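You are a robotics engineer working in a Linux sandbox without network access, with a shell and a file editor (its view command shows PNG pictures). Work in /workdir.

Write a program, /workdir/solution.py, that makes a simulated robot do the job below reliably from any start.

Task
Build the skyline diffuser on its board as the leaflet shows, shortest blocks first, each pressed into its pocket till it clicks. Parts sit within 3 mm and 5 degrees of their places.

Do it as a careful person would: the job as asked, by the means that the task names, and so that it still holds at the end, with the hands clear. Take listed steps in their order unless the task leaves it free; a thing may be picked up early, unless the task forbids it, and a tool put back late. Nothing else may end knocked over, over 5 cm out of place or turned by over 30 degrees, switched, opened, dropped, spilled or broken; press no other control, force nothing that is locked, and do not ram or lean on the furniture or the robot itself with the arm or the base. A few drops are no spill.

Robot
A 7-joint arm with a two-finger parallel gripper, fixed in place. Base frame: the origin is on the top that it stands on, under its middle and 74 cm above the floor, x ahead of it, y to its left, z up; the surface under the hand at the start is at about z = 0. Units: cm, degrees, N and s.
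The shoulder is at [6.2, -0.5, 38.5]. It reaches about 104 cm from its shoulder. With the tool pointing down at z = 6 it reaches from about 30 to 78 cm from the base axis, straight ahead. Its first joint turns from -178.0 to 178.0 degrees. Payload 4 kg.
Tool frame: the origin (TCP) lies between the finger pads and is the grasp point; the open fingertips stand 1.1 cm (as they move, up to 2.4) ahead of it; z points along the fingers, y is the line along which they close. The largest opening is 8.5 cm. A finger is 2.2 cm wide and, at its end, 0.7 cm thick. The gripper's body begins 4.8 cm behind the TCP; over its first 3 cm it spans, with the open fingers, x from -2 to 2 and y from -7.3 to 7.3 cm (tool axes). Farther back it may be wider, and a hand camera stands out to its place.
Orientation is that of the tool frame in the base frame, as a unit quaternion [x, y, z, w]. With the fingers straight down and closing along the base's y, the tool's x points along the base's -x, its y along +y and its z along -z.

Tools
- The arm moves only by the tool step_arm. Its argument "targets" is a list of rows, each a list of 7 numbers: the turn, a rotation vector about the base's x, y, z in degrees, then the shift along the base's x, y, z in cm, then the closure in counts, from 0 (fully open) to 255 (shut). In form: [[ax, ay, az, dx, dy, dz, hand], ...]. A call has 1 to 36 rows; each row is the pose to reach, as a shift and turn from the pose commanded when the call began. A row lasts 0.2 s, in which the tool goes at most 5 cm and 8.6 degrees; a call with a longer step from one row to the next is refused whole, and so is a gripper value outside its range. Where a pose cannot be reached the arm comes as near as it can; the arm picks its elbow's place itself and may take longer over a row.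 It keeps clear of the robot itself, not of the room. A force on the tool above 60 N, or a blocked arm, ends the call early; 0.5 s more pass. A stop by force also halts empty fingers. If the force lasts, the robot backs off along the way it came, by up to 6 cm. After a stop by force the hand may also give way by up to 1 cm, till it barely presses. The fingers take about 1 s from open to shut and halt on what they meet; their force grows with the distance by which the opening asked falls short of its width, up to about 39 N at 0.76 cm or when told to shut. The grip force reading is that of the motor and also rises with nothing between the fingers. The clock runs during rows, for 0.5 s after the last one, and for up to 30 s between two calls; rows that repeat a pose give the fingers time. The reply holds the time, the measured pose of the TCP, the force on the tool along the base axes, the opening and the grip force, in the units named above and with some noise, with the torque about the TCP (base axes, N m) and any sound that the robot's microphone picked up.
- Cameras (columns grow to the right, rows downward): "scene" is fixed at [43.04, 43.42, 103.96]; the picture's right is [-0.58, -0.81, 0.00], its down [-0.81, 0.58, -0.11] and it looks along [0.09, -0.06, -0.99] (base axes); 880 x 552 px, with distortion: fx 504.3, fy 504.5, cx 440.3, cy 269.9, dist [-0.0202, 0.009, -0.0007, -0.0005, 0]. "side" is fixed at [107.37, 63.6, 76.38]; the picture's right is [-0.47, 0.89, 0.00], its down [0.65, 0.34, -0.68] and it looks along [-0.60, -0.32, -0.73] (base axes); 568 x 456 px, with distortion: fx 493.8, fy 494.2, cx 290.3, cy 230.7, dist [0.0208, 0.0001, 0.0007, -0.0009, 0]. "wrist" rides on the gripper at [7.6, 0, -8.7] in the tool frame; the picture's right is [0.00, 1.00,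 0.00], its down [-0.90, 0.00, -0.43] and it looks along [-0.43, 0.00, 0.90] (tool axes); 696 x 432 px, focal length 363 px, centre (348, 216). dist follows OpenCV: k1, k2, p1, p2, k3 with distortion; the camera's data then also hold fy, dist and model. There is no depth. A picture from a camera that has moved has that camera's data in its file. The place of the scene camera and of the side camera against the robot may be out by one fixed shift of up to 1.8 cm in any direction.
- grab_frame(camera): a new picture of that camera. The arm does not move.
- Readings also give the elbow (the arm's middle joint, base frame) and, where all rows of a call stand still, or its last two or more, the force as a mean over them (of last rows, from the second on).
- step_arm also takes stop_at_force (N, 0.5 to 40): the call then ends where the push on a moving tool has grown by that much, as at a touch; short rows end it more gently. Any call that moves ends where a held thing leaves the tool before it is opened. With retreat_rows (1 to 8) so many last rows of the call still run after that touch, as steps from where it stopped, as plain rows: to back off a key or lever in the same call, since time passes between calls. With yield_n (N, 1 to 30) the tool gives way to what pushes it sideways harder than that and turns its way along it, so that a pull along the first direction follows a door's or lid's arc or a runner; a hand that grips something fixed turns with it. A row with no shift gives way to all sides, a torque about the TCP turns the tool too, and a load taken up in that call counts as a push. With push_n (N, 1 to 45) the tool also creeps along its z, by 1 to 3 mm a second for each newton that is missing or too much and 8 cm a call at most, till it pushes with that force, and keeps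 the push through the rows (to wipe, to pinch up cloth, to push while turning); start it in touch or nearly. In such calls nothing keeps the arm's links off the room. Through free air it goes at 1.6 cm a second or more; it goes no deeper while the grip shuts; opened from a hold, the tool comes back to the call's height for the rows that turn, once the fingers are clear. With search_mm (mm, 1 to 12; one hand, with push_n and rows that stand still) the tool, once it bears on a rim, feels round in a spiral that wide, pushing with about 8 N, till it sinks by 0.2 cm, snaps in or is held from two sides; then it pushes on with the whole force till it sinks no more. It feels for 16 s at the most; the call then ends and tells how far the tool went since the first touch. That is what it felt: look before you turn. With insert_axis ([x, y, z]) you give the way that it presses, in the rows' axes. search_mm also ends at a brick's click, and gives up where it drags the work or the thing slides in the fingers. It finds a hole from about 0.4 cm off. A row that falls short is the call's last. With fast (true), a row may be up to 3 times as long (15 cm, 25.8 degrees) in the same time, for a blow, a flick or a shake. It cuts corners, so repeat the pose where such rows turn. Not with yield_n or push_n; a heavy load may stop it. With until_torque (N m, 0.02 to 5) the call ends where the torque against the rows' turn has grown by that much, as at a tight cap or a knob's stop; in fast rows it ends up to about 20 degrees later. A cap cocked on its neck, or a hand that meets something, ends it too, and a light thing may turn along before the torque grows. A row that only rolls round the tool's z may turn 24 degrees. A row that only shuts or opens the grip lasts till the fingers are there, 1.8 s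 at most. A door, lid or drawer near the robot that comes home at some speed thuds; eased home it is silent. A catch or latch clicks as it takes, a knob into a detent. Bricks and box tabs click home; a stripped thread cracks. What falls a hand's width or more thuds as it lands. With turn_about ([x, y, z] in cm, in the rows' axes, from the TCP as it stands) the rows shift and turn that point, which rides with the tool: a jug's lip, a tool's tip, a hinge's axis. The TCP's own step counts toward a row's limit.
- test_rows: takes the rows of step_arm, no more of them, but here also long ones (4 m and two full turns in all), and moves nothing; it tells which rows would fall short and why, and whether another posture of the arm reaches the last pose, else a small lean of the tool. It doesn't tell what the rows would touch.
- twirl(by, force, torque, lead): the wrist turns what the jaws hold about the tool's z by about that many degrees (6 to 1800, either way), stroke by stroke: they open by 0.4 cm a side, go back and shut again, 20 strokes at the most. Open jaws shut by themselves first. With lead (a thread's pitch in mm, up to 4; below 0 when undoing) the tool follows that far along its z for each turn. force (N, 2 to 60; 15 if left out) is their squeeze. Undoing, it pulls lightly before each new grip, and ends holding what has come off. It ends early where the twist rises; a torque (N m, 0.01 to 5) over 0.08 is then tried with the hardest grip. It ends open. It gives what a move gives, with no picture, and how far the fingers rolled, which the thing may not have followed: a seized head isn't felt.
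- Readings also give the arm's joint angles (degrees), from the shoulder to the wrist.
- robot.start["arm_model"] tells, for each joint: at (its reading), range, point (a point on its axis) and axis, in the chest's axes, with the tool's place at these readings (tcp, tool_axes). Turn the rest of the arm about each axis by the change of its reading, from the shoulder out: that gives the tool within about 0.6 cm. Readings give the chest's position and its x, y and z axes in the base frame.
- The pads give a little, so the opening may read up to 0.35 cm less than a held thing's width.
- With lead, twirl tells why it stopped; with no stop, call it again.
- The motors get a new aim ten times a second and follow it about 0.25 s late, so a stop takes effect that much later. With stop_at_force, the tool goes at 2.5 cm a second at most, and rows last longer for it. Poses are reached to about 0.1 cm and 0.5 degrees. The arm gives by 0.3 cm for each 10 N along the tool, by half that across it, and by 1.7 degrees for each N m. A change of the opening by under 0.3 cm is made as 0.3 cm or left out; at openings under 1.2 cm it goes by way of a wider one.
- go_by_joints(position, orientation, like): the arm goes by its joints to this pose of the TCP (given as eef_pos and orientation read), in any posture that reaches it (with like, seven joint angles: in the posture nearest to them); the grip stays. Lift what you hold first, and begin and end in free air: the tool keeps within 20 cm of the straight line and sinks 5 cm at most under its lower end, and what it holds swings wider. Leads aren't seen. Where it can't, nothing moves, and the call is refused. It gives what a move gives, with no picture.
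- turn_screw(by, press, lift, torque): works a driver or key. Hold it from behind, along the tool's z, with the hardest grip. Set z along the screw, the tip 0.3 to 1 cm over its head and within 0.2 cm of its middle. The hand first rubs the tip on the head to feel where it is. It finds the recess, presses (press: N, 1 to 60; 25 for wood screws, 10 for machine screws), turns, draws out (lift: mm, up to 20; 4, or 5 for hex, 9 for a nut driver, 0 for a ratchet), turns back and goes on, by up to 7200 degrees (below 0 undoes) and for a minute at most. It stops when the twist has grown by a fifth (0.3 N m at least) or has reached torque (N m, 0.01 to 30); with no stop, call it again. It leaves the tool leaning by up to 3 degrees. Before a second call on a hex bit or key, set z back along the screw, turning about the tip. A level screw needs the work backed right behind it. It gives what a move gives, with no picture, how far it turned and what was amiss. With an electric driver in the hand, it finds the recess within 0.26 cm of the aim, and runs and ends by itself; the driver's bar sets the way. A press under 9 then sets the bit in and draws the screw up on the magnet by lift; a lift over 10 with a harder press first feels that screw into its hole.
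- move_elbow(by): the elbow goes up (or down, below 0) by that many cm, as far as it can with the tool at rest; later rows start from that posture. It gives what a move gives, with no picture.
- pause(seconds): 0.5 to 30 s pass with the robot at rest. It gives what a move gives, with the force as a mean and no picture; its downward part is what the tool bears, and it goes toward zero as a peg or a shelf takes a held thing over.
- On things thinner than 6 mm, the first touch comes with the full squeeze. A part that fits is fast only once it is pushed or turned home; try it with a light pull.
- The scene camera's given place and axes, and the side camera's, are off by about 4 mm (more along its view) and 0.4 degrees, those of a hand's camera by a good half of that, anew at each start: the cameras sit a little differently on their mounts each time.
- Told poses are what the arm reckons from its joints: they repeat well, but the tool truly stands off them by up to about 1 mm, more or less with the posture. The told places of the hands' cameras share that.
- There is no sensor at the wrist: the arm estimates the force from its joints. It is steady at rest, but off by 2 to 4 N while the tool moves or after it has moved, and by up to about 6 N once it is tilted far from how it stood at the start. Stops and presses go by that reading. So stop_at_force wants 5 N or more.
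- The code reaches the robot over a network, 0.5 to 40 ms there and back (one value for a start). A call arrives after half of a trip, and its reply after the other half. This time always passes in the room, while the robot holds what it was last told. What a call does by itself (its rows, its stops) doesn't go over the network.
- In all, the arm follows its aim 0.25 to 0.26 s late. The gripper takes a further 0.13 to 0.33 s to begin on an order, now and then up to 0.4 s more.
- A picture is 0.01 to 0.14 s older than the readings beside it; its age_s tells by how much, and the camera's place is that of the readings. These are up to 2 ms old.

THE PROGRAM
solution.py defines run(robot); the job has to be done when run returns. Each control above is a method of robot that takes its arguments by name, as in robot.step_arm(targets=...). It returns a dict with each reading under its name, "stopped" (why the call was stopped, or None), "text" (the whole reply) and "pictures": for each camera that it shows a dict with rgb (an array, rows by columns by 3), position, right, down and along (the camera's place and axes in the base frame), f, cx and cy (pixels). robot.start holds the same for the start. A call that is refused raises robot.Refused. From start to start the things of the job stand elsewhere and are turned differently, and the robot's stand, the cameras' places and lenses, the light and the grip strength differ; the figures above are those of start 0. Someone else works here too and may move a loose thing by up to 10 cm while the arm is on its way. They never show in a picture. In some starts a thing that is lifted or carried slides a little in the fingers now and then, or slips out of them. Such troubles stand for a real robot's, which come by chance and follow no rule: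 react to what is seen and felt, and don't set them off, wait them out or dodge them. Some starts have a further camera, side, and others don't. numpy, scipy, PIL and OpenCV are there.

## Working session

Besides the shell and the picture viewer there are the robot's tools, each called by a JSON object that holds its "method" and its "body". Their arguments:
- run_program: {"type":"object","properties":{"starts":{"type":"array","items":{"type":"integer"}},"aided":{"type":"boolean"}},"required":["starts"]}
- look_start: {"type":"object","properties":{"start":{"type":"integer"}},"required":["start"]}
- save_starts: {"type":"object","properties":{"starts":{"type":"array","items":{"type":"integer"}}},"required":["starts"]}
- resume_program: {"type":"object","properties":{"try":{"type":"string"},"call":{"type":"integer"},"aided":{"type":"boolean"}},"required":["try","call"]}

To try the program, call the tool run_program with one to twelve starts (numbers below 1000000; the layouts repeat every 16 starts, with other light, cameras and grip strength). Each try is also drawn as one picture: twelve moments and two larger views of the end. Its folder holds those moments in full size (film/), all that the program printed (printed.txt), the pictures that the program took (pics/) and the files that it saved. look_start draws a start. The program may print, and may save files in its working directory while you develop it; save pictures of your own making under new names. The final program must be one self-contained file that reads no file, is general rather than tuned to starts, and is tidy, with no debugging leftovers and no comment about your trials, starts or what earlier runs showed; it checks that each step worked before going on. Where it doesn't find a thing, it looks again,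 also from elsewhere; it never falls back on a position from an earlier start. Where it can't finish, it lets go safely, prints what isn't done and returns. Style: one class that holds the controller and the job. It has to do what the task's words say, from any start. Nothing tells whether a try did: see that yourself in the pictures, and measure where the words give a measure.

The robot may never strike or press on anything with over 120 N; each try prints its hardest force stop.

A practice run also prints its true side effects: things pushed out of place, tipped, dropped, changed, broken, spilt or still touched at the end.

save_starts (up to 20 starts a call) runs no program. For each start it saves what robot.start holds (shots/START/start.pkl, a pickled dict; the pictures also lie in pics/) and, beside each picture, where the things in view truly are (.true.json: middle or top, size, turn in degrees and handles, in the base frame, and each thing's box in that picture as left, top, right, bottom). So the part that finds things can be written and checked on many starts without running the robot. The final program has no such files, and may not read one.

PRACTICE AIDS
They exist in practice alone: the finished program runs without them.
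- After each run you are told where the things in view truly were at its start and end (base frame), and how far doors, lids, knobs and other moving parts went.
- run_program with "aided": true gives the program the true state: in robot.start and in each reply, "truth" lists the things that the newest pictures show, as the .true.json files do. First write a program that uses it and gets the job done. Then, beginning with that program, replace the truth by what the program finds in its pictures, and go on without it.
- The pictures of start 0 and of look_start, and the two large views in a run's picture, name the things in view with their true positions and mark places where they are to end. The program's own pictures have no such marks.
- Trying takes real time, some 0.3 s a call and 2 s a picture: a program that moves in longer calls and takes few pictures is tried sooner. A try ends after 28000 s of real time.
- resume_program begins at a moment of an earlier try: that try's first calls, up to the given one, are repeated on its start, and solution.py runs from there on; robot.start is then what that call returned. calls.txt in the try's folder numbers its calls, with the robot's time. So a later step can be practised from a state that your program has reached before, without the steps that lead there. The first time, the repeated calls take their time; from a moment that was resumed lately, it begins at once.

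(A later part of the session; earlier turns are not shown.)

View /workdir/runs/028_start82014/film.png

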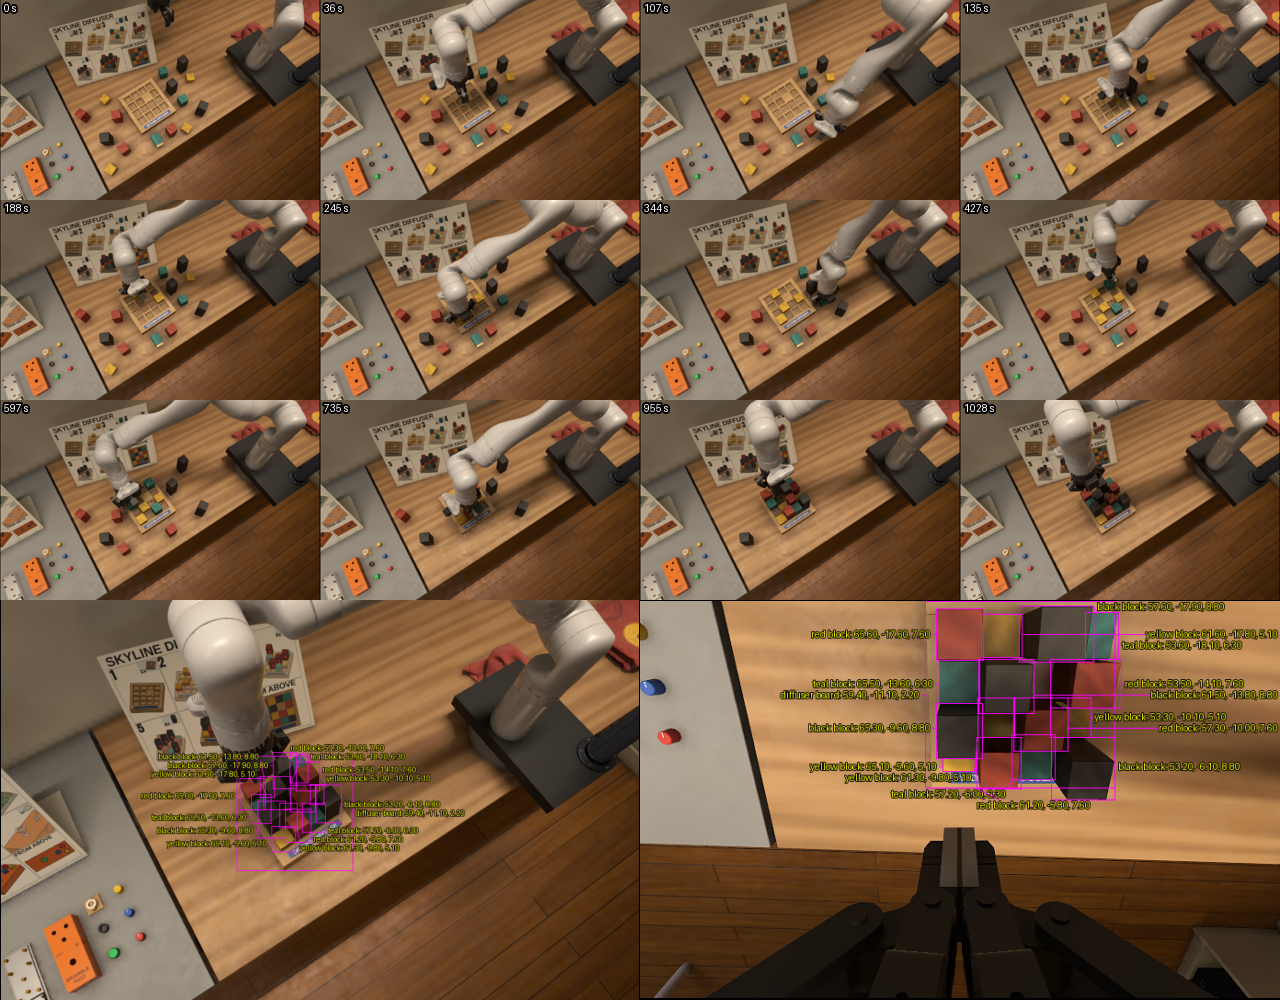

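{"method": "run_program", "body": {"starts": [83004,83005,83006,83007,83008,83009,83010,83011,83012,83013,83014,83015]}}

```text
start 83004: the program ran to its end; ended at 874 s after 534 calls; force stops 0; side effects: none; picture: runs/029_start83004/film.png
truly, at the start (base frame, cm): diffuser board middle [61.0, -0.4, 2.2], turned -180.0 degrees; yellow block middle [47.4, 13.9, 1.8], turned -178.0 degrees; yellow block middle [77.6, 4.4, 1.8], turned -2.0 degrees; yellow block middle [46.7, 7.7, 1.8], turned 171.0 degrees; yellow block middle [74.8, -15.1, 1.8], turned 146.0 degrees; teal block middle [68.3, 16.0, 3.0], turned 160.0 degrees; teal block middle [39.0, -12.8, 3.0], turned 157.0 degrees; teal block middle [46.9, -15.2, 3.0], turned -165.0 degrees; red block middle [78.2, 15.6, 4.3], turned -166.0 degrees; red block middle [83.2, -3.9, 4.3], turned -164.0 degrees; red block middle [54.7, 15.9, 4.3], turned 173.0 degrees; red block middle [85.3, -17.4, 4.3], turned -163.0 degrees; black block middle [38.5, 14.0, 5.5], turned -137.0 degrees; black block middle [74.4, -3.7, 5.5], turned -179.0 degrees; black block middle [47.8, -3.7, 1.9], turned -62.0 degrees; black block middle [31.7, -2.6, 5.5], turned 155.0 degrees
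truly, at the end (base frame, cm): diffuser board middle [61.0, -0.4, 2.2], turned 180.0 degrees; yellow block middle [63.0, 0.8, 5.1], turned 90.0 degrees; yellow block middle [67.0, 4.8, 5.1], turned 180.0 degrees; yellow block middle [63.0, -7.2, 5.1], turned 180.0 degrees; yellow block middle [55.0, 0.8, 5.1], turned 180.0 degrees; teal block middle [55.0, -7.2, 6.3], turned 180.0 degrees; teal block middle [59.0, 4.8, 6.3], turned 90.0 degrees; teal block middle [67.0, -3.2, 6.3], turned 180.0 degrees; red block middle [59.0, 0.8, 7.6], turned 90.0 degrees; red block middle [63.0, 4.8, 7.6], turned -179.0 degrees; red block middle [55.0, -3.2, 7.6], turned 180.0 degrees; red block middle [67.0, -7.2, 7.6], turned -90.0 degrees; black block middle [55.0, 4.8, 8.8], turned 180.0 degrees; black block middle [59.0, -7.2, 8.8], turned -90.0 degrees; black block middle [67.0, 0.8, 8.8], turned -90.0 degrees; black block middle [63.0, -3.2, 8.8], turned 0.0 degrees
The diffuser is built.

start 83005: the program ran to its end; ended at 820 s after 514 calls; force stops 0; side effects: none; picture: runs/029_start83005/film.png
truly, at the start (base frame, cm): diffuser board middle [61.3, -8.3, 2.2], turned -169.0 degrees; yellow block middle [55.0, 9.0, 1.8], turned -114.0 degrees; yellow block middle [86.4, 9.5, 1.8], turned 147.0 degrees; yellow block middle [35.4, 2.2, 1.8], turned 153.0 degrees; yellow block middle [76.0, -18.5, 1.8], turned -179.0 degrees; teal block middle [76.3, 2.0, 3.0], turned 166.0 degrees; teal block middle [38.5, -8.8, 3.0], turned -142.0 degrees; teal block middle [40.7, -15.9, 3.0], turned 172.0 degrees; red block middle [65.0, 9.5, 4.3], turned -160.0 degrees; red block middle [83.3, 0.2, 4.3], turned -171.0 degrees; red block middle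 [44.1, 2.9, 4.3], turned -175.0 degrees; red block middle [82.8, -17.4, 4.3], turned -170.0 degrees; black block middle [38.0, 9.1, 5.5], turned 169.0 degrees; black block middle [78.1, -8.6, 5.5], turned -176.0 degrees; black block middle [44.7, -7.9, 5.5], turned -176.0 degrees; black block middle [34.7, -15.2, 5.5], turned -172.0 degrees
truly, at the end (base frame, cm): diffuser board middle [61.3, -8.3, 2.2], turned -169.0 degrees; yellow block middle [55.2, -8.3, 5.1], turned -79.0 degrees; yellow block middle [63.0, -6.7, 5.1], turned 101.0 degrees; yellow block middle [66.2, -2.0, 5.1], turned 11.0 degrees; yellow block middle [64.6, -14.6, 5.1], turned -79.0 degrees; teal block middle [58.3, -3.6, 6.3], turned 101.0 degrees; teal block middle [56.7, -16.1, 6.3], turned -169.0 degrees; teal block middle [67.7, -9.9, 6.3], turned -79.0 degrees; red block middle [56.0, -12.2, 7.6], turned -169.0 degrees; red block middle [62.2, -2.8, 7.6], turned -169.0 degrees; red block middle [59.1, -7.5, 7.6], turned 101.0 degrees; red block middle [68.5, -13.8, 7.6], turned -79.0 degrees; black block middle [60.6, -15.3, 8.8], turned -79.0 degrees; black block middle [63.8, -10.6, 8.8], turned -79.0 degrees; black block middle [54.4, -4.3, 8.8], turned -169.0 degrees; black block middle [66.9, -5.9, 8.8], turned 101.0 degrees
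The diffuser is built.

start 83006: the program ran to its end; ended at 966 s after 588 calls; force stops 0; side effects: none; picture: runs/029_start83006/film.png
truly, at the start (base frame, cm): diffuser board middle [59.3, -11.1, 2.2], turned -178.0 degrees; yellow block middle [49.9, 7.8, 1.8], turned 25.0 degrees; yellow block middle [87.1, 5.2, 1.8], turned -66.0 degrees; yellow block middle [33.6, -12.2, 1.8], turned 154.0 degrees; yellow block middle [74.7, -24.3, 1.8], turned -161.0 degrees; teal block middle [64.0, 5.3, 1.9], turned 87.0 degrees; teal block middle [44.1, -3.9, 3.0], turned 175.0 degrees; teal block middle [43.9, -21.2, 3.0], turned 164.0 degrees; red block middle [78.1, 1.4, 4.3], turned -175.0 degrees; red block middle [73.7, -12.9, 4.3], turned 160.0 degrees; red block middle [56.7, 5.3, 4.3], turned -179.0 degrees; red block middle [86.7, -21.7, 4.3], turned -156.0 degrees; black block middle [40.0, 4.7, 5.5], turned -147.0 degrees; black block middle [82.3, -5.9, 5.5], turned 158.0 degrees; black block middle [45.3, -11.6, 5.5], turned -172.0 degrees; black block middle [34.3, -18.9, 5.5], turned -178.0 degrees
truly, at the end (base frame, cm): diffuser board middle [59.3, -11.1, 2.2], turned -178.0 degrees; yellow block middle [53.3, -10.1, 5.1], turned 2.0 degrees; yellow block middle [61.3, -9.8, 5.1], turned -178.0 degrees; yellow block middle [65.1, -5.6, 5.1], turned 2.0 degrees; yellow block middle [61.6, -17.8, 5.1], turned -88.0 degrees; teal block middle [65.4, -13.6, 6.3], turned -88.0 degrees; teal block middle [57.1, -6.0, 6.3], turned -178.0 degrees; teal block middle [53.6, -18.1, 6.3], turned -88.0 degrees; red block middle [61.1, -5.8, 7.6], turned -178.0 degrees; red block middle [57.3, -10.0, 7.6], turned 92.0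 degrees; red block middle [53.5, -14.1, 7.6], turned -178.0 degrees; red block middle [65.6, -17.6, 7.6], turned -178.0 degrees; black block middle [57.6, -17.9, 8.8], turned -88.0 degrees; black block middle [65.3, -9.6, 8.8], turned 92.0 degrees; black block middle [53.1, -6.1, 8.8], turned -178.0 degrees; black block middle [61.5, -13.8, 8.8], turned -87.0 degrees
The diffuser is built.

start 83007: the program ran to its end; ended at 1039 s after 623 calls; force stops 0; side effects: none; picture: runs/029_start83007/film.png
truly, at the start (base frame, cm): diffuser board middle [62.1, 0.5, 2.2], turned -176.0 degrees; yellow block middle [47.7, 16.8, 1.8], turned -71.0 degrees; yellow block middle [85.0, 9.7, 1.8], turned -179.0 degrees; yellow block middle [37.9, 7.2, 1.8], turned -170.0 degrees; yellow block middle [76.7, -14.4, 1.8], turned -174.0 degrees; teal block middle [76.0, 4.8, 3.0], turned -177.0 degrees; teal block middle [36.4, -7.4, 1.9], turned -50.0 degrees; teal block middle [44.1, -14.1, 1.9], turned -109.0 degrees; red block middle [76.8, 11.0, 4.3], turned 154.0 degrees; red block middle [76.0, -3.5, 4.3], turned 174.0 degrees; red block middle [56.0, 15.7, 4.3], turned -180.0 degrees; red block middle [82.8, -12.7, 4.3], turned -161.0 degrees; black block middle [35.1, 14.4, 5.5], turned -176.0 degrees; black block middle [83.0, 3.6, 5.5], turned 176.0 degrees; black block middle [45.4, -2.2, 5.5], turned 166.0 degrees; black block middle [36.6, -14.8, 5.5], turned 169.0 degrees
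truly, at the end (base frame, cm): diffuser board middle [62.1, 0.5, 2.2], turned -176.0 degrees; yellow block middle [56.0, 1.4, 5.1], turned -86.0 degrees; yellow block middle [67.7, 6.1, 5.1], turned 94.0 degrees; yellow block middle [64.0, 1.9, 5.1], turned -176.0 degrees; yellow block middle [64.5, -6.1, 5.1], turned -86.0 degrees; teal block middle [59.8, 5.6, 6.3], turned 4.0 degrees; teal block middle [56.5, -6.6, 6.3], turned -176.0 degrees; teal block middle [68.3, -1.9, 6.3], turned -176.0 degrees; red block middle [68.5, -5.9, 7.6], turned -86.0 degrees; red block middle [60.0, 1.6, 7.6], turned 94.0 degrees; red block middle [56.3, -2.6, 7.6], turned -176.0 degrees; red block middle [63.8, 5.9, 7.6], turned -176.0 degrees; black block middle [55.8, 5.3, 8.8], turned -177.0 degrees; black block middle [64.3, -2.1, 8.8], turned -86.0 degrees; black block middle [68.0, 2.1, 8.8], turned 94.0 degrees; black block middle [60.5, -6.4, 8.8], turned -86.0 degrees
The diffuser is built.

start 83008: the program ran to its end; ended at 1058 s after 638 calls; force stops 0; side effects: none; picture: runs/029_start83008/film.png
truly, at the start (base frame, cm): diffuser board middle [55.2, 21.6, 2.2], turned -174.0 degrees; yellow block middle [50.4, 42.1, 1.8], turned 108.0 degrees; yellow block middle [80.7, 38.2, 1.8], turned 165.0 degrees; yellow block middle [43.3, 40.9, 1.8], turned -149.0 degrees; yellow block middle [71.1, 13.5, 1.8], turned -154.0 degrees; teal block middle [70.4, 32.5, 1.9], turned 73.0 degrees; teal block middle [26.2, 26.9, 1.9], turned 110.0 degrees; teal block middle [41.3, 10.8, 3.0], turned 177.0 degrees; red block middle [60.7, 42.2, 4.3], turned -139.0 degrees; red block middle [78.0, 21.3, 4.3], turned -162.0 degrees; red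 block middle [39.5, 31.8, 4.3], turned -172.0 degrees; red block middle [73.9, 2.0, 4.3], turned 167.0 degrees; black block middle [32.6, 39.6, 5.5], turned 167.0 degrees; black block middle [77.0, 29.0, 5.5], turned -166.0 degrees; black block middle [37.6, 23.4, 5.5], turned -173.0 degrees; black block middle [33.4, 12.7, 5.5], turned 175.0 degrees
truly, at the end (base frame, cm): diffuser board middle [55.2, 21.6, 2.2], turned -174.0 degrees; yellow block middle [57.0, 23.0, 5.1], turned 96.0 degrees; yellow block middle [60.6, 27.4, 5.1], turned 6.0 degrees; yellow block middle [57.9, 15.1, 5.1], turned -84.0 degrees; yellow block middle [49.1, 22.2, 5.1], turned -174.0 degrees; teal block middle [61.4, 19.5, 6.3], turned -174.0 degrees; teal block middle [52.6, 26.6, 6.3], turned -84.0 degrees; teal block middle [49.9, 14.3, 6.3], turned -174.0 degrees; red block middle [61.8, 15.5, 7.6], turned -84.0 degrees; red block middle [56.6, 27.0, 7.6], turned -174.0 degrees; red block middle [53.0, 22.6, 7.6], turned 6.0 degrees; red block middle [49.5, 18.2, 7.6], turned -174.0 degrees; black block middle [53.9, 14.7, 8.8], turned -174.0 degrees; black block middle [61.0, 23.4, 8.8], turned -174.0 degrees; black block middle [48.7, 26.2, 8.8], turned -174.0 degrees; black block middle [57.4, 19.1, 8.8], turned 6.0 degrees
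The diffuser is built.

start 83009: the program ran to its end; ended at 878 s after 532 calls; force stops 0; side effects: none; picture: runs/029_start83009/film.png
truly, at the start (base frame, cm): diffuser board middle [44.1, -36.6, 2.2], turned 130.0 degrees; yellow block middle [45.3, -13.2, 1.8], turned 146.0 degrees; yellow block middle [71.2, -41.7, 1.8], turned -75.0 degrees; yellow block middle [27.6, -15.0, 1.8], turned 163.0 degrees; yellow block middle [42.9, -58.7, 1.8], turned 152.0 degrees; teal block middle [56.9, -44.7, 3.0], turned 127.0 degrees; teal block middle [22.5, -18.9, 3.0], turned 142.0 degrees; teal block middle [27.2, -43.7, 3.0], turned 103.0 degrees; red block middle [62.6, -39.7, 4.3], turned 113.0 degrees; red block middle [54.1, -50.7, 4.3], turned 140.0 degrees; red block middle [35.6, -23.3, 4.3], turned 128.0 degrees; red block middle [53.1, -61.6, 1.9], turned -98.0 degrees; black block middle [32.8, -7.6, 5.5], turned 117.0 degrees; black block middle [62.6, -50.9, 5.5], turned 143.0 degrees; black block middle [30.4, -28.1, 5.5], turned -168.0 degrees; black block middle [19.5, -26.2, 5.5], turned 124.0 degrees
truly, at the end (base frame, cm): diffuser board middle [44.1, -36.6, 2.2], turned 130.0 degrees; yellow block middle [41.2, -31.2, 5.1], turned 130.0 degrees; yellow block middle [46.4, -37.3, 5.1], turned -140.0 degrees; yellow block middle [52.0, -37.8, 5.1], turned -50.0 degrees; yellow block middle [40.2, -42.5, 5.1], turned -140.0 degrees; teal block middle [35.1, -36.4, 6.3], turned 40.0 degrees; teal block middle [45.9, -43.0, 6.3], turned 40.0 degrees; teal block middle [46.8, -31.7, 6.3], turned 40.0 degrees; red block middle [38.1, -33.8, 7.6], turned 130.0 degrees; red block middle [43.8, -34.3, 7.6],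 turned 40.0 degrees; red block middle [42.8, -45.6, 7.6], turned 130.0 degrees; red block middle [49.4, -34.8, 7.6], turned 130.0 degrees; black block middle [48.9, -40.4, 8.8], turned -50.0 degrees; black block middle [44.3, -28.7, 8.8], turned 130.0 degrees; black block middle [37.7, -39.4, 8.8], turned -50.0 degrees; black block middle [43.3, -39.9, 8.8], turned -140.0 degrees
The diffuser is built.

start 83010: the program ran to its end; ended at 1087 s after 627 calls; force stops 0; side effects: none; picture: runs/029_start83010/film.png
truly, at the start (base frame, cm): diffuser board middle [43.2, 37.1, 2.2], turned -132.0 degrees; yellow block middle [16.5, 38.5, 1.8], turned -59.0 degrees; yellow block middle [42.6, 67.5, 1.8], turned 118.0 degrees; yellow block middle [24.9, 17.8, 1.8], turned -115.0 degrees; yellow block middle [60.1, 40.8, 1.8], turned -141.0 degrees; teal block middle [48.2, 54.4, 3.0], turned -172.0 degrees; teal block middle [24.5, 31.7, 3.0], turned -117.0 degrees; teal block middle [37.6, 19.0, 3.0], turned -114.0 degrees; red block middle [35.2, 58.8, 4.3], turned -137.0 degrees; red block middle [55.0, 51.7, 4.3], turned -112.0 degrees; red block middle [23.3, 43.7, 4.3], turned -151.0 degrees; red block middle [65.1, 48.9, 1.9], turned -174.0 degrees; black block middle [14.5, 23.3, 5.5], turned -148.0 degrees; black block middle [52.4, 59.8, 5.5], turned -143.0 degrees; black block middle [31.5, 26.6, 1.9], turned -175.0 degrees; black block middle [29.1, 12.6, 5.5], turned -147.0 degrees
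truly, at the end (base frame, cm): diffuser board middle [43.2, 37.1, 2.2], turned -132.0 degrees; yellow block middle [49.6, 34.0, 5.1], turned 48.0 degrees; yellow block middle [43.7, 39.4, 5.1], turned 138.0 degrees; yellow block middle [43.4, 45.1, 5.1], turned -133.0 degrees; yellow block middle [38.3, 33.5, 5.1], turned -132.0 degrees; teal block middle [49.3, 39.7, 6.3], turned -42.0 degrees; teal block middle [44.2, 28.1, 6.3], turned -43.0 degrees; teal block middle [38.0, 39.2, 6.3], turned 138.0 degrees; red block middle [41.2, 30.8, 7.6], turned -132.0 degrees; red block middle [40.7, 42.1, 7.6], turned -132.0 degrees; red block middle [41.0, 36.5, 7.6], turned 138.0 degrees; red block middle [52.3, 37.0, 7.6], turned 137.0 degrees; black block middle [46.6, 36.7, 8.8], turned -42.0 degrees; black block middle [35.3, 36.2, 8.8], turned -132.0 degrees; black block middle [46.4, 42.4, 8.8], turned -43.0 degrees; black block middle [46.9, 31.1, 8.8], turned -43.0 degrees
The diffuser is built.

start 83011: the program ran to its end; ended at 999 s after 590 calls; force stops 0; side effects: none; picture: runs/029_start83011/film.png
truly, at the start (base frame, cm): diffuser board middle [62.1, 3.4, 2.2], turned 177.0 degrees; yellow block middle [46.2, 13.4, 1.8], turned 150.0 degrees; yellow block middle [86.2, 8.5, 1.8], turned -42.0 degrees; yellow block middle [40.4, 2.1, 1.8], turned 159.0 degrees; yellow block middle [74.1, -12.5, 1.8], turned -170.0 degrees; teal block middle [77.3, 4.3, 3.0], turned 172.0 degrees; teal block middle [38.4, -4.4, 3.0], turned -166.0 degrees; teal block middle [41.7, -12.9, 3.0], turned 173.0 degrees; red block middle [76.4, 13.5, 4.3], turned 177.0 degrees; red block middle [86.1, -2.9, 4.3], turned 167.0 degrees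; red block middle [47.5, -1.2, 4.3], turned -152.0 degrees; red block middle [84.1, -8.9, 4.3], turned -173.0 degrees; black block middle [36.7, 10.0, 5.5], turned -174.0 degrees; black block middle [77.7, -4.0, 5.5], turned -177.0 degrees; black block middle [55.6, -12.2, 5.5], turned 171.0 degrees; black block middle [34.5, -13.3, 5.5], turned -164.0 degrees
truly, at the end (base frame, cm): diffuser board middle [62.1, 3.4, 2.2], turned 177.0 degrees; yellow block middle [63.8, -3.5, 5.1], turned 177.0 degrees; yellow block middle [64.1, 4.5, 5.1], turned 177.0 degrees; yellow block middle [68.3, 8.3, 5.1], turned 87.0 degrees; yellow block middle [56.2, 4.9, 5.1], turned 177.0 degrees; teal block middle [68.0, 0.3, 6.3], turned 177.0 degrees; teal block middle [55.8, -3.1, 6.3], turned -3.0 degrees; teal block middle [60.3, 8.7, 6.3], turned 87.0 degrees; red block middle [60.2, 4.7, 7.6], turned 87.0 degrees; red block middle [64.3, 8.5, 7.6], turned 87.0 degrees; red block middle [56.0, 0.9, 7.6], turned 177.0 degrees; red block middle [67.8, -3.7, 7.6], turned -93.0 degrees; black block middle [64.0, 0.5, 8.8], turned -93.0 degrees; black block middle [56.3, 8.9, 8.8], turned 177.0 degrees; black block middle [59.8, -3.3, 8.8], turned -93.0 degrees; black block middle [68.1, 4.3, 8.8], turned 87.0 degrees
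Looking again: the red block slipped out of the fingers.
The diffuser is built.

start 83012: the program ran to its end; ended at 839 s after 516 calls; force stops 0; side effects: none; picture: runs/029_start83012/film.png
truly, at the start (base frame, cm): diffuser board middle [26.3, -46.2, 2.2], turned 137.0 degrees; yellow block middle [21.3, -28.3, 1.8], turned 1.0 degrees; yellow block middle [57.0, -53.8, 1.8], turned 134.0 degrees; yellow block middle [16.0, -23.9, 1.8], turned 130.0 degrees; yellow block middle [30.9, -62.9, 1.8], turned -98.0 degrees; teal block middle [43.9, -40.9, 3.0], turned 136.0 degrees; teal block middle [11.2, -29.7, 3.0], turned 162.0 degrees; teal block middle [9.0, -41.7, 3.0], turned 135.0 degrees; red block middle [52.2, -43.6, 4.3], turned 157.0 degrees; red block middle [43.3, -63.0, 4.3], turned 101.0 degrees; red block middle [32.2, -29.9, 4.3], turned 150.0 degrees; red block middle [37.6, -68.6, 4.3], turned 121.0 degrees; black block middle [24.3, -16.9, 5.5], turned 142.0 degrees; black block middle [48.7, -55.4, 5.5], turned 128.0 degrees; black block middle [17.3, -36.0, 5.5], turned 137.0 degrees; black block middle [6.1, -34.7, 5.5], turned 125.0 degrees
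truly, at the end (base frame, cm): diffuser board middle [26.3, -46.2, 2.2], turned 137.0 degrees; yellow block middle [23.2, -52.6, 5.1], turned 137.0 degrees; yellow block middle [34.2, -46.4, 5.1], turned 47.0 degrees; yellow block middle [28.6, -46.7, 5.1], turned -43.0 degrees; yellow block middle [22.7, -41.3, 5.1], turned -132.0 degrees; teal block middle [28.4, -41.0, 6.3], turned 48.0 degrees; teal block middle [28.8, -52.3, 6.3], turned -43.0 degrees; teal block middle [17.3, -47.2, 6.3], turned 137.0 degrees; red block middle [20.0, -44.2, 7.6], turned 137.0 degrees; red block middle [26.1, -55.3, 7.6], turned -132.0 degrees; red block middle [25.7, -44.0, 7.6], turned 48.0 degrees; red block middle [31.3, -43.7, 7.6], turned 47.0 degrees; black block middle [31.5, -49.4, 8.8], turned 47.0 degrees; black block middle [25.9, -49.6, 8.8], turned -133.0 degrees; black block middle [25.4, -38.3, 8.8], turned 137.0 degrees; black block middle [20.2, -49.9, 8.8], turned -133.0 degrees
The diffuser is built.

start 83013: the program ran to its end; ended at 1165 s after 668 calls; force stops 0; side effects: none; picture: runs/029_start83013/film.png
truly, at the start (base frame, cm): diffuser board middle [28.9, -48.1, 2.2], turned 138.0 degrees; yellow block middle [33.8, -27.7, 1.8], turned -34.0 degrees; yellow block middle [59.2, -50.3, 1.8], turned -43.0 degrees; yellow block middle [23.9, -33.2, 1.8], turned 132.0 degrees; yellow block middle [34.8, -63.5, 1.8], turned -135.0 degrees; teal block middle [44.5, -55.5, 1.9], turned 138.0 degrees; teal block middle [12.1, -23.5, 1.9], turned -147.0 degrees; teal block middle [11.7, -45.3, 3.0], turned 122.0 degrees; red block middle [47.8, -43.4, 4.3], turned 128.0 degrees; red block middle [50.4, -61.0, 4.3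], turned 138.0 degrees; red block middle [38.5, -34.1, 4.3], turned 146.0 degrees; red block middle [39.8, -73.7, 4.3], turned 167.0 degrees; black block middle [26.4, -23.4, 5.5], turned 142.0 degrees; black block middle [41.4, -61.0, 5.5], turned 160.0 degrees; black block middle [18.4, -37.7, 5.5], turned 140.0 degrees; black block middle [8.1, -36.0, 5.5], turned 102.0 degrees
truly, at the end (base frame, cm): diffuser board middle [28.9, -48.1, 2.2], turned 138.0 degrees; yellow block middle [31.2, -48.5, 5.1], turned -132.0 degrees; yellow block middle [25.3, -43.2, 5.1], turned -42.0 degrees; yellow block middle [25.9, -54.5, 5.1], turned -42.0 degrees; yellow block middle [36.9, -48.2, 5.1], turned -132.0 degrees; teal block middle [19.9, -49.1, 6.3], turned 48.0 degrees; teal block middle [31.5, -54.2, 6.3], turned 48.0 degrees; teal block middle [30.9, -42.9, 6.3], turned 48.0 degrees; red block middle [28.3, -45.8, 7.6], turned 48.0 degrees; red block middle [33.9, -45.5, 7.6], turned 138.0 degrees; red block middle [22.6, -46.2, 7.6], turned 138.0 degrees; red block middle [28.9, -57.1, 7.6], turned -132.0 degrees; black block middle [34.2, -51.2, 8.8], turned 49.0 degrees; black block middle [28.6, -51.5, 8.8], turned -132.0 degrees; black block middle [22.9, -51.8, 8.8], turned -131.0 degrees; black block middle [27.9, -40.2, 8.8], turned 138.0 degrees
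Looking again: the teal block slipped out of the fingers.
The diffuser is built.

start 83014: the program ran to its end; ended at 982 s after 579 calls; force stops 0; side effects: none; picture: runs/029_start83014/film.png
truly, at the start (base frame, cm): diffuser board middle [55.9, -6.0, 2.2], turned -177.0 degrees; yellow block middle [48.7, 9.2, 1.8], turned -74.0 degrees; yellow block middle [75.3, 7.1, 1.8], turned 171.0 degrees; yellow block middle [29.8, 1.1, 1.8], turned 172.0 degrees; yellow block middle [71.7, -14.9, 1.8], turned -175.0 degrees; teal block middle [73.0, -0.1, 3.0], turned 155.0 degrees; teal block middle [29.4, -10.2, 1.9], turned 126.0 degrees; teal block middle [40.2, -19.3, 3.0], turned 154.0 degrees; red block middle [62.0, 11.8, 4.3], turned 173.0 degrees; red block middle [72.9, -7.9, 4.3], turned -177.0 degrees; red block middle [40.6, 0.2, 4.3], turned -177.0 degrees; red block middle [82.5, -13.3, 4.3], turned -172.0 degrees; black block middle [29.5, 9.2, 5.5], turned 175.0 degrees; black block middle [79.1, -1.8, 5.5], turned 175.0 degrees; black block middle [41.8, -8.4, 5.5], turned 173.0 degrees; black block middle [30.9, -19.2, 5.5], turned 153.0 degrees
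truly, at the end (base frame, cm): diffuser board middle [55.9, -6.0, 2.2], turned -177.0 degrees; yellow block middle [49.8, -5.2, 5.1], turned -87.0 degrees; yellow block middle [57.8, -4.7, 5.1], turned -177.0 degrees; yellow block middle [61.6, -0.5, 5.1], turned -87.0 degrees; yellow block middle [58.3, -12.7, 5.1], turned 3.0 degrees; teal block middle [50.3, -13.2, 6.3], turned -177.0 degrees; teal block middle [62.0, -8.5, 6.3], turned 4.0 degrees; teal block middle [53.6, -0.9, 6.3], turned 93.0 degrees; red block middle [53.8, -4.9, 7.6], turned 93.0 degrees; red block middle [50.1, -9.2, 7.6], turned -177.0 degrees; red block middle [62.3, -12.5, 7.6], turned 3.0 degrees; red block middle [57.6, -0.7, 7.6], turned -177.0 degrees; black block middle [61.8, -4.5, 8.8], turned 93.0 degrees; black block middle [54.3, -12.9, 8.8], turned -87.0 degrees; black block middle [49.6, -1.2, 8.8], turned -177.0 degrees; black block middle [58.1, -8.7, 8.8], turned -87.0 degrees
The diffuser is built.

start 83015: the program ran to its end; ended at 1265 s after 717 calls; force stops 0; side effects: none; picture: runs/029_start83015/film.png
truly, at the start (base frame, cm): diffuser board middle [32.3, -39.9, 2.2], turned 135.0 degrees; yellow block middle [32.8, -16.1, 1.8], turned 148.0 degrees; yellow block middle [60.1, -46.1, 1.8], turned 161.0 degrees; yellow block middle [24.6, -13.9, 1.8], turned 110.0 degrees; yellow block middle [33.8, -58.9, 1.8], turned 146.0 degrees; teal block middle [44.7, -47.8, 3.0], turned 111.0 degrees; teal block middle [10.5, -23.0, 1.9], turned 37.0 degrees; teal block middle [14.0, -38.1, 1.9], turned -39.0 degrees; red block middle [50.0, -42.8, 1.9], turned -67.0 degrees; red block middle [39.5, -53.2, 4.3], turned 138.0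 degrees; red block middle [41.1, -25.2, 4.3], turned 107.0 degrees; red block middle [42.6, -63.1, 4.3], turned 125.0 degrees; black block middle [27.9, -20.7, 5.5], turned 142.0 degrees; black block middle [52.4, -55.8, 5.5], turned 141.0 degrees; black block middle [21.0, -31.9, 1.9], turned 20.0 degrees; black block middle [6.4, -30.4, 5.5], turned 110.0 degrees
truly, at the end (base frame, cm): diffuser board middle [32.3, -39.9, 2.2], turned 135.0 degrees; yellow block middle [28.9, -46.1, 5.1], turned 135.0 degrees; yellow block middle [28.9, -34.8, 5.1], turned 135.0 degrees; yellow block middle [40.2, -40.4, 5.1], turned -135.0 degrees; yellow block middle [34.5, -40.4, 5.1], turned 135.0 degrees; teal block middle [34.5, -34.8, 6.3], turned -46.0 degrees; teal block middle [34.5, -46.1, 6.3], turned -45.0 degrees; teal block middle [23.2, -40.4, 6.3], turned 135.0 degrees; red block middle [31.7, -48.9, 7.6], turned 135.0 degrees; red block middle [26.1, -37.6, 7.6], turned 135.0 degrees; red block middle [31.7, -37.6, 7.6], turned 45.0 degrees; red block middle [37.4, -37.6, 7.6], turned 135.0 degrees; black block middle [26.1, -43.3, 8.8], turned -135.0 degrees; black block middle [31.7, -31.9, 8.8], turned 135.0 degrees; black block middle [37.4, -43.3, 8.8], turned -45.0 degrees; black block middle [31.7, -43.3, 8.8], turned 135.0 degrees
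Looking again: the teal block or a neighbour is not where it was.
The diffuser is built.
```

```bash
cd /workdir; cmp solution.py final_v3.py && cmp solution.py runs/029_start83015/solution.py && echo same; grep -c "^class " solution.py; grep -n "^import\|^from\|open(\|print(" solution.py; ls runs/029_start83013 runs/029_start83013/film; cat > chk.py <<'E'
import numpy as np
D={
83004:((61.0,-0.4,180),"63.0 0.8 67.0 4.8 63.0 -7.2 55.0 0.8|55.0 -7.2 59.0 4.8 67.0 -3.2|59.0 0.8 63.0 4.8 55.0 -3.2 67.0 -7.2|55.0 4.8 59.0 -7.2 67.0 0.8 63.0 -3.2"),
83005:((61.3,-8.3,-169),"55.2 -8.3 63.0 -6.7 66.2 -2.0 64.6 -14.6|58.3 -3.6 56.7 -16.1 67.7 -9.9|56.0 -12.2 62.2 -2.8 59.1 -7.5 68.5 -13.8|60.6 -15.3 63.8 -10.6 54.4 -4.3 66.9 -5.9"),
83006:((59.3,-11.1,-178),"53.3 -10.1 61.3 -9.8 65.1 -5.6 61.6 -17.8|65.4 -13.6 57.1 -6.0 53.6 -18.1|61.1 -5.8 57.3 -10.0 53.5 -14.1 65.6 -17.6|57.6 -17.9 65.3 -9.6 53.1 -6.1 61.5 -13.8"),
83007:((62.1,0.5,-176),"56.0 1.4 67.7 6.1 64.0 1.9 64.5 -6.1|59.8 5.6 56.5 -6.6 68.3 -1.9|68.5 -5.9 60.0 1.6 56.3 -2.6 63.8 5.9|55.8 5.3 64.3 -2.1 68.0 2.1 60.5 -6.4"),
83008:((55.2,21.6,-174),"57.0 23.0 60.6 27.4 57.9 15.1 49.1 22.2|61.4 19.5 52.6 26.6 49.9 14.3|61.8 15.5 56.6 27.0 53.0 22.6 49.5 18.2|53.9 14.7 61.0 23.4 48.7 26.2 57.4 19.1"),
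83009:((44.1,-36.6,130),"41.2 -31.2 46.4 -37.3 52.0 -37.8 40.2 -42.5|35.1 -36.4 45.9 -43.0 46.8 -31.7|38.1 -33.8 43.8 -34.3 42.8 -45.6 49.4 -34.8|48.9 -40.4 44.3 -28.7 37.7 -39.4 43.3 -39.9"),
83010:((43.2,37.1,-132),"49.6 34.0 43.7 39.4 43.4 45.1 38.3 33.5|49.3 39.7 44.2 28.1 38.0 39.2|41.2 30.8 40.7 42.1 41.0 36.5 52.3 37.0|46.6 36.7 35.3 36.2 46.4 42.4 46.9 31.1"),
83011:((62.1,3.4,177),"63.8 -3.5 64.1 4.5 68.3 8.3 56.2 4.9|68.0 0.3 55.8 -3.1 60.3 8.7|60.2 4.7 64.3 8.5 56.0 0.9 67.8 -3.7|64.0 0.5 56.3 8.9 59.8 -3.3 68.1 4.3"),
83012:((26.3,-46.2,137),"23.2 -52.6 34.2 -46.4 28.6 -46.7 22.7 -41.3|28.4 -41.0 28.8 -52.3 17.3 -47.2|20.0 -44.2 26.1 -55.3 25.7 -44.0 31.3 -43.7|31.5 -49.4 25.9 -49.6 25.4 -38.3 20.2 -49.9"),
83013:((28.9,-48.1,138),"31.2 -48.5 25.3 -43.2 25.9 -54.5 36.9 -48.2|19.9 -49.1 31.5 -54.2 30.9 -42.9|28.3 -45.8 33.9 -45.5 22.6 -46.2 28.9 -57.1|34.2 -51.2 28.6 -51.5 22.9 -51.8 27.9 -40.2"),
83014:((55.9,-6.0,-177),"49.8 -5.2 57.8 -4.7 61.6 -0.5 58.3 -12.7|50.3 -13.2 62.0 -8.5 53.6 -0.9|53.8 -4.9 50.1 -9.2 62.3 -12.5 57.6 -0.7|61.8 -4.5 54.3 -12.9 49.6 -1.2 58.1 -8.7"),
83015:((32.3,-39.9,135),"28.9 -46.1 28.9 -34.8 40.2 -40.4 34.5 -40.4|34.5 -34.8 34.5 -46.1 23.2 -40.4|31.7 -48.9 26.1 -37.6 31.7 -37.6 37.4 -37.6|26.1 -43.3 31.7 -31.9 37.4 -43.3 31.7 -43.3")}
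for s,((x,y,a),t) in D.items():
    a=np.radians(a); R=np.array([[np.cos(a),np.sin(a)],[-np.sin(a),np.cos(a)]]); G=[['-']*4 for _ in range(4)]; e=0
    for c,p in zip('YTRK',t.split('|')):
        for q in np.array(p.split(),float).reshape(-1,2):
            u,v=R@(q-(x,y)); col=round((u+6)/4); row=round((6.8-v)/4); G[row][col]=c; e=max(e,np.hypot(u-(4*col-6),v-(6.8-4*row)))
    print(s,'/'.join(map(''.join,G)),f'worst {10*e:.1f} mm')
E
python chk.py
```

```text
same
1
7:import itertools
8:from types import SimpleNamespace as Record
10:import cv2
11:import numpy as np
12:from numpy.linalg import inv, norm
13:from scipy.optimize import linear_sum_assignment
14:from scipy.spatial import ConvexHull
15:from scipy.spatial.transform import Rotation
974:                print(f"A view is out of reach: {reason}")
1590:                print(f"Looking again: {reason}.")
1614:                print(f"Stopped: {reason}.")
1618:            print(f"Not done: no block has clicked home in {'; '.join(left)}.")
1620:            print("Not certain: a block was heard to pop out of its catch, but not to click in again.")
1622:            print("The diffuser is built.")
runs/029_start83013:
calls.txt
film
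film.png
pics
printed.txt
solution.py

runs/029_start83013/film:
00_0s.png
01_57s.png
02_91s.png
03_139s.png
04_196s.png
05_279s.png
06_358s.png
07_507s.png
08_700s.png
09_866s.png
10_1011s.png
11_1165s.png
83004 RYKT/TK-R/KYRY/YRTK worst 0.0 mm
83005 RYKT/TK-R/KYRY/YRTK worst 1.0 mm
83006 RYKT/TK-R/KYRY/YRTK worst 1.1 mm
83007 RYKT/TK-R/KYRY/YRTK worst 1.4 mm
83008 RYKT/TK-R/KYRY/YRTK worst 1.1 mm
83009 RYKT/TK-R/KYRY/YRTK worst 1.1 mm
83010 RYKT/TK-R/KYRY/YRTK worst 1.1 mm
83011 RYKT/TK-R/KYRY/YRTK worst 0.8 mm
83012 RYKT/TK-R/KYRY/YRTK worst 1.2 mm
83013 RYKT/TK-R/KYRY/YRTK worst 1.1 mm
83014 RYKT/TK-R/KYRY/YRTK worst 1.0 mm
83015 RYKT/TK-R/KYRY/YRTK worst 0.9 mm
```

View /workdir/runs/029_start83013/film.png

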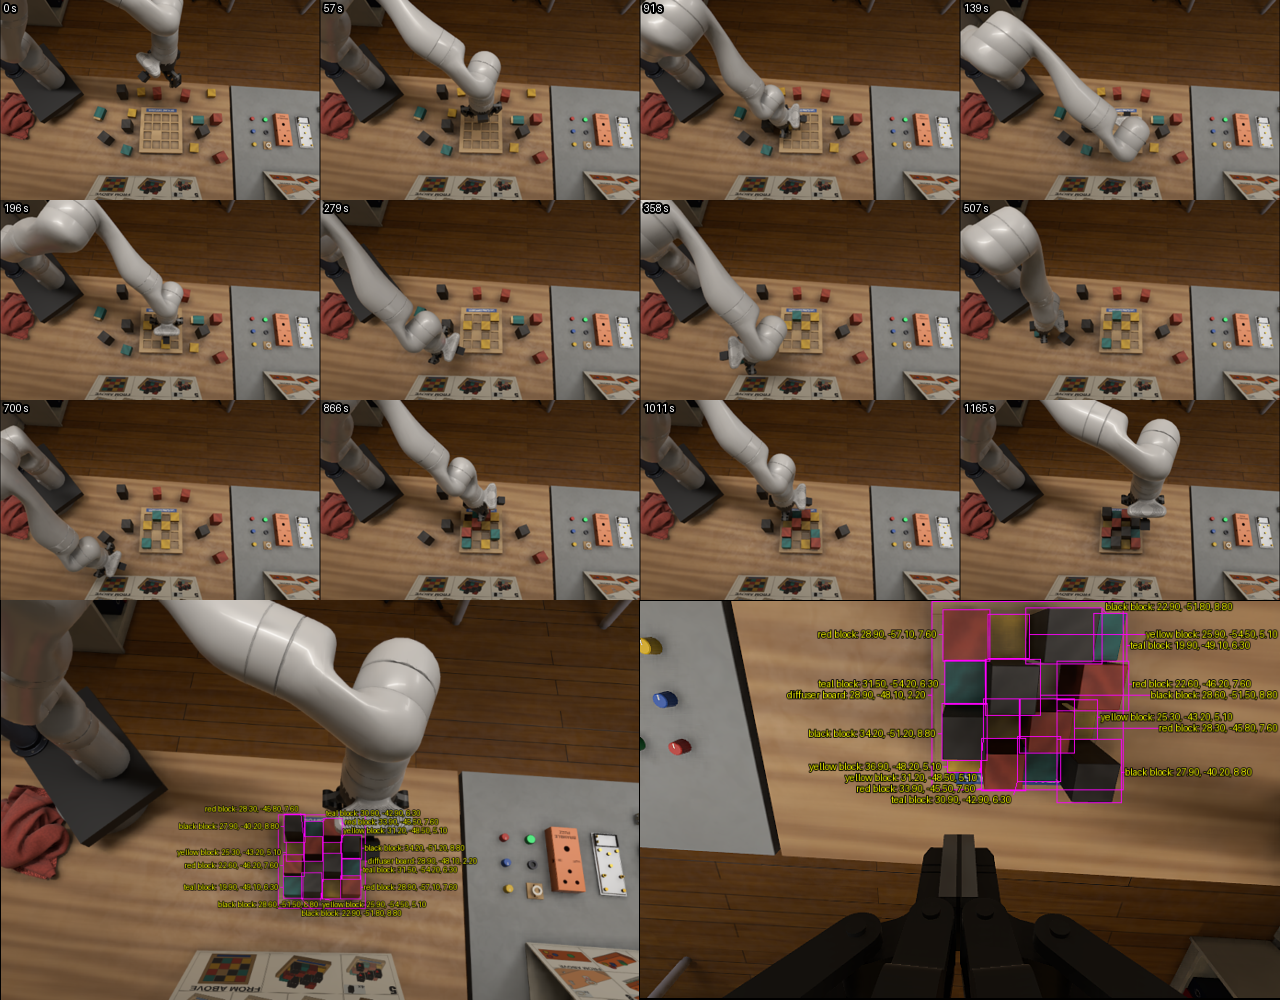

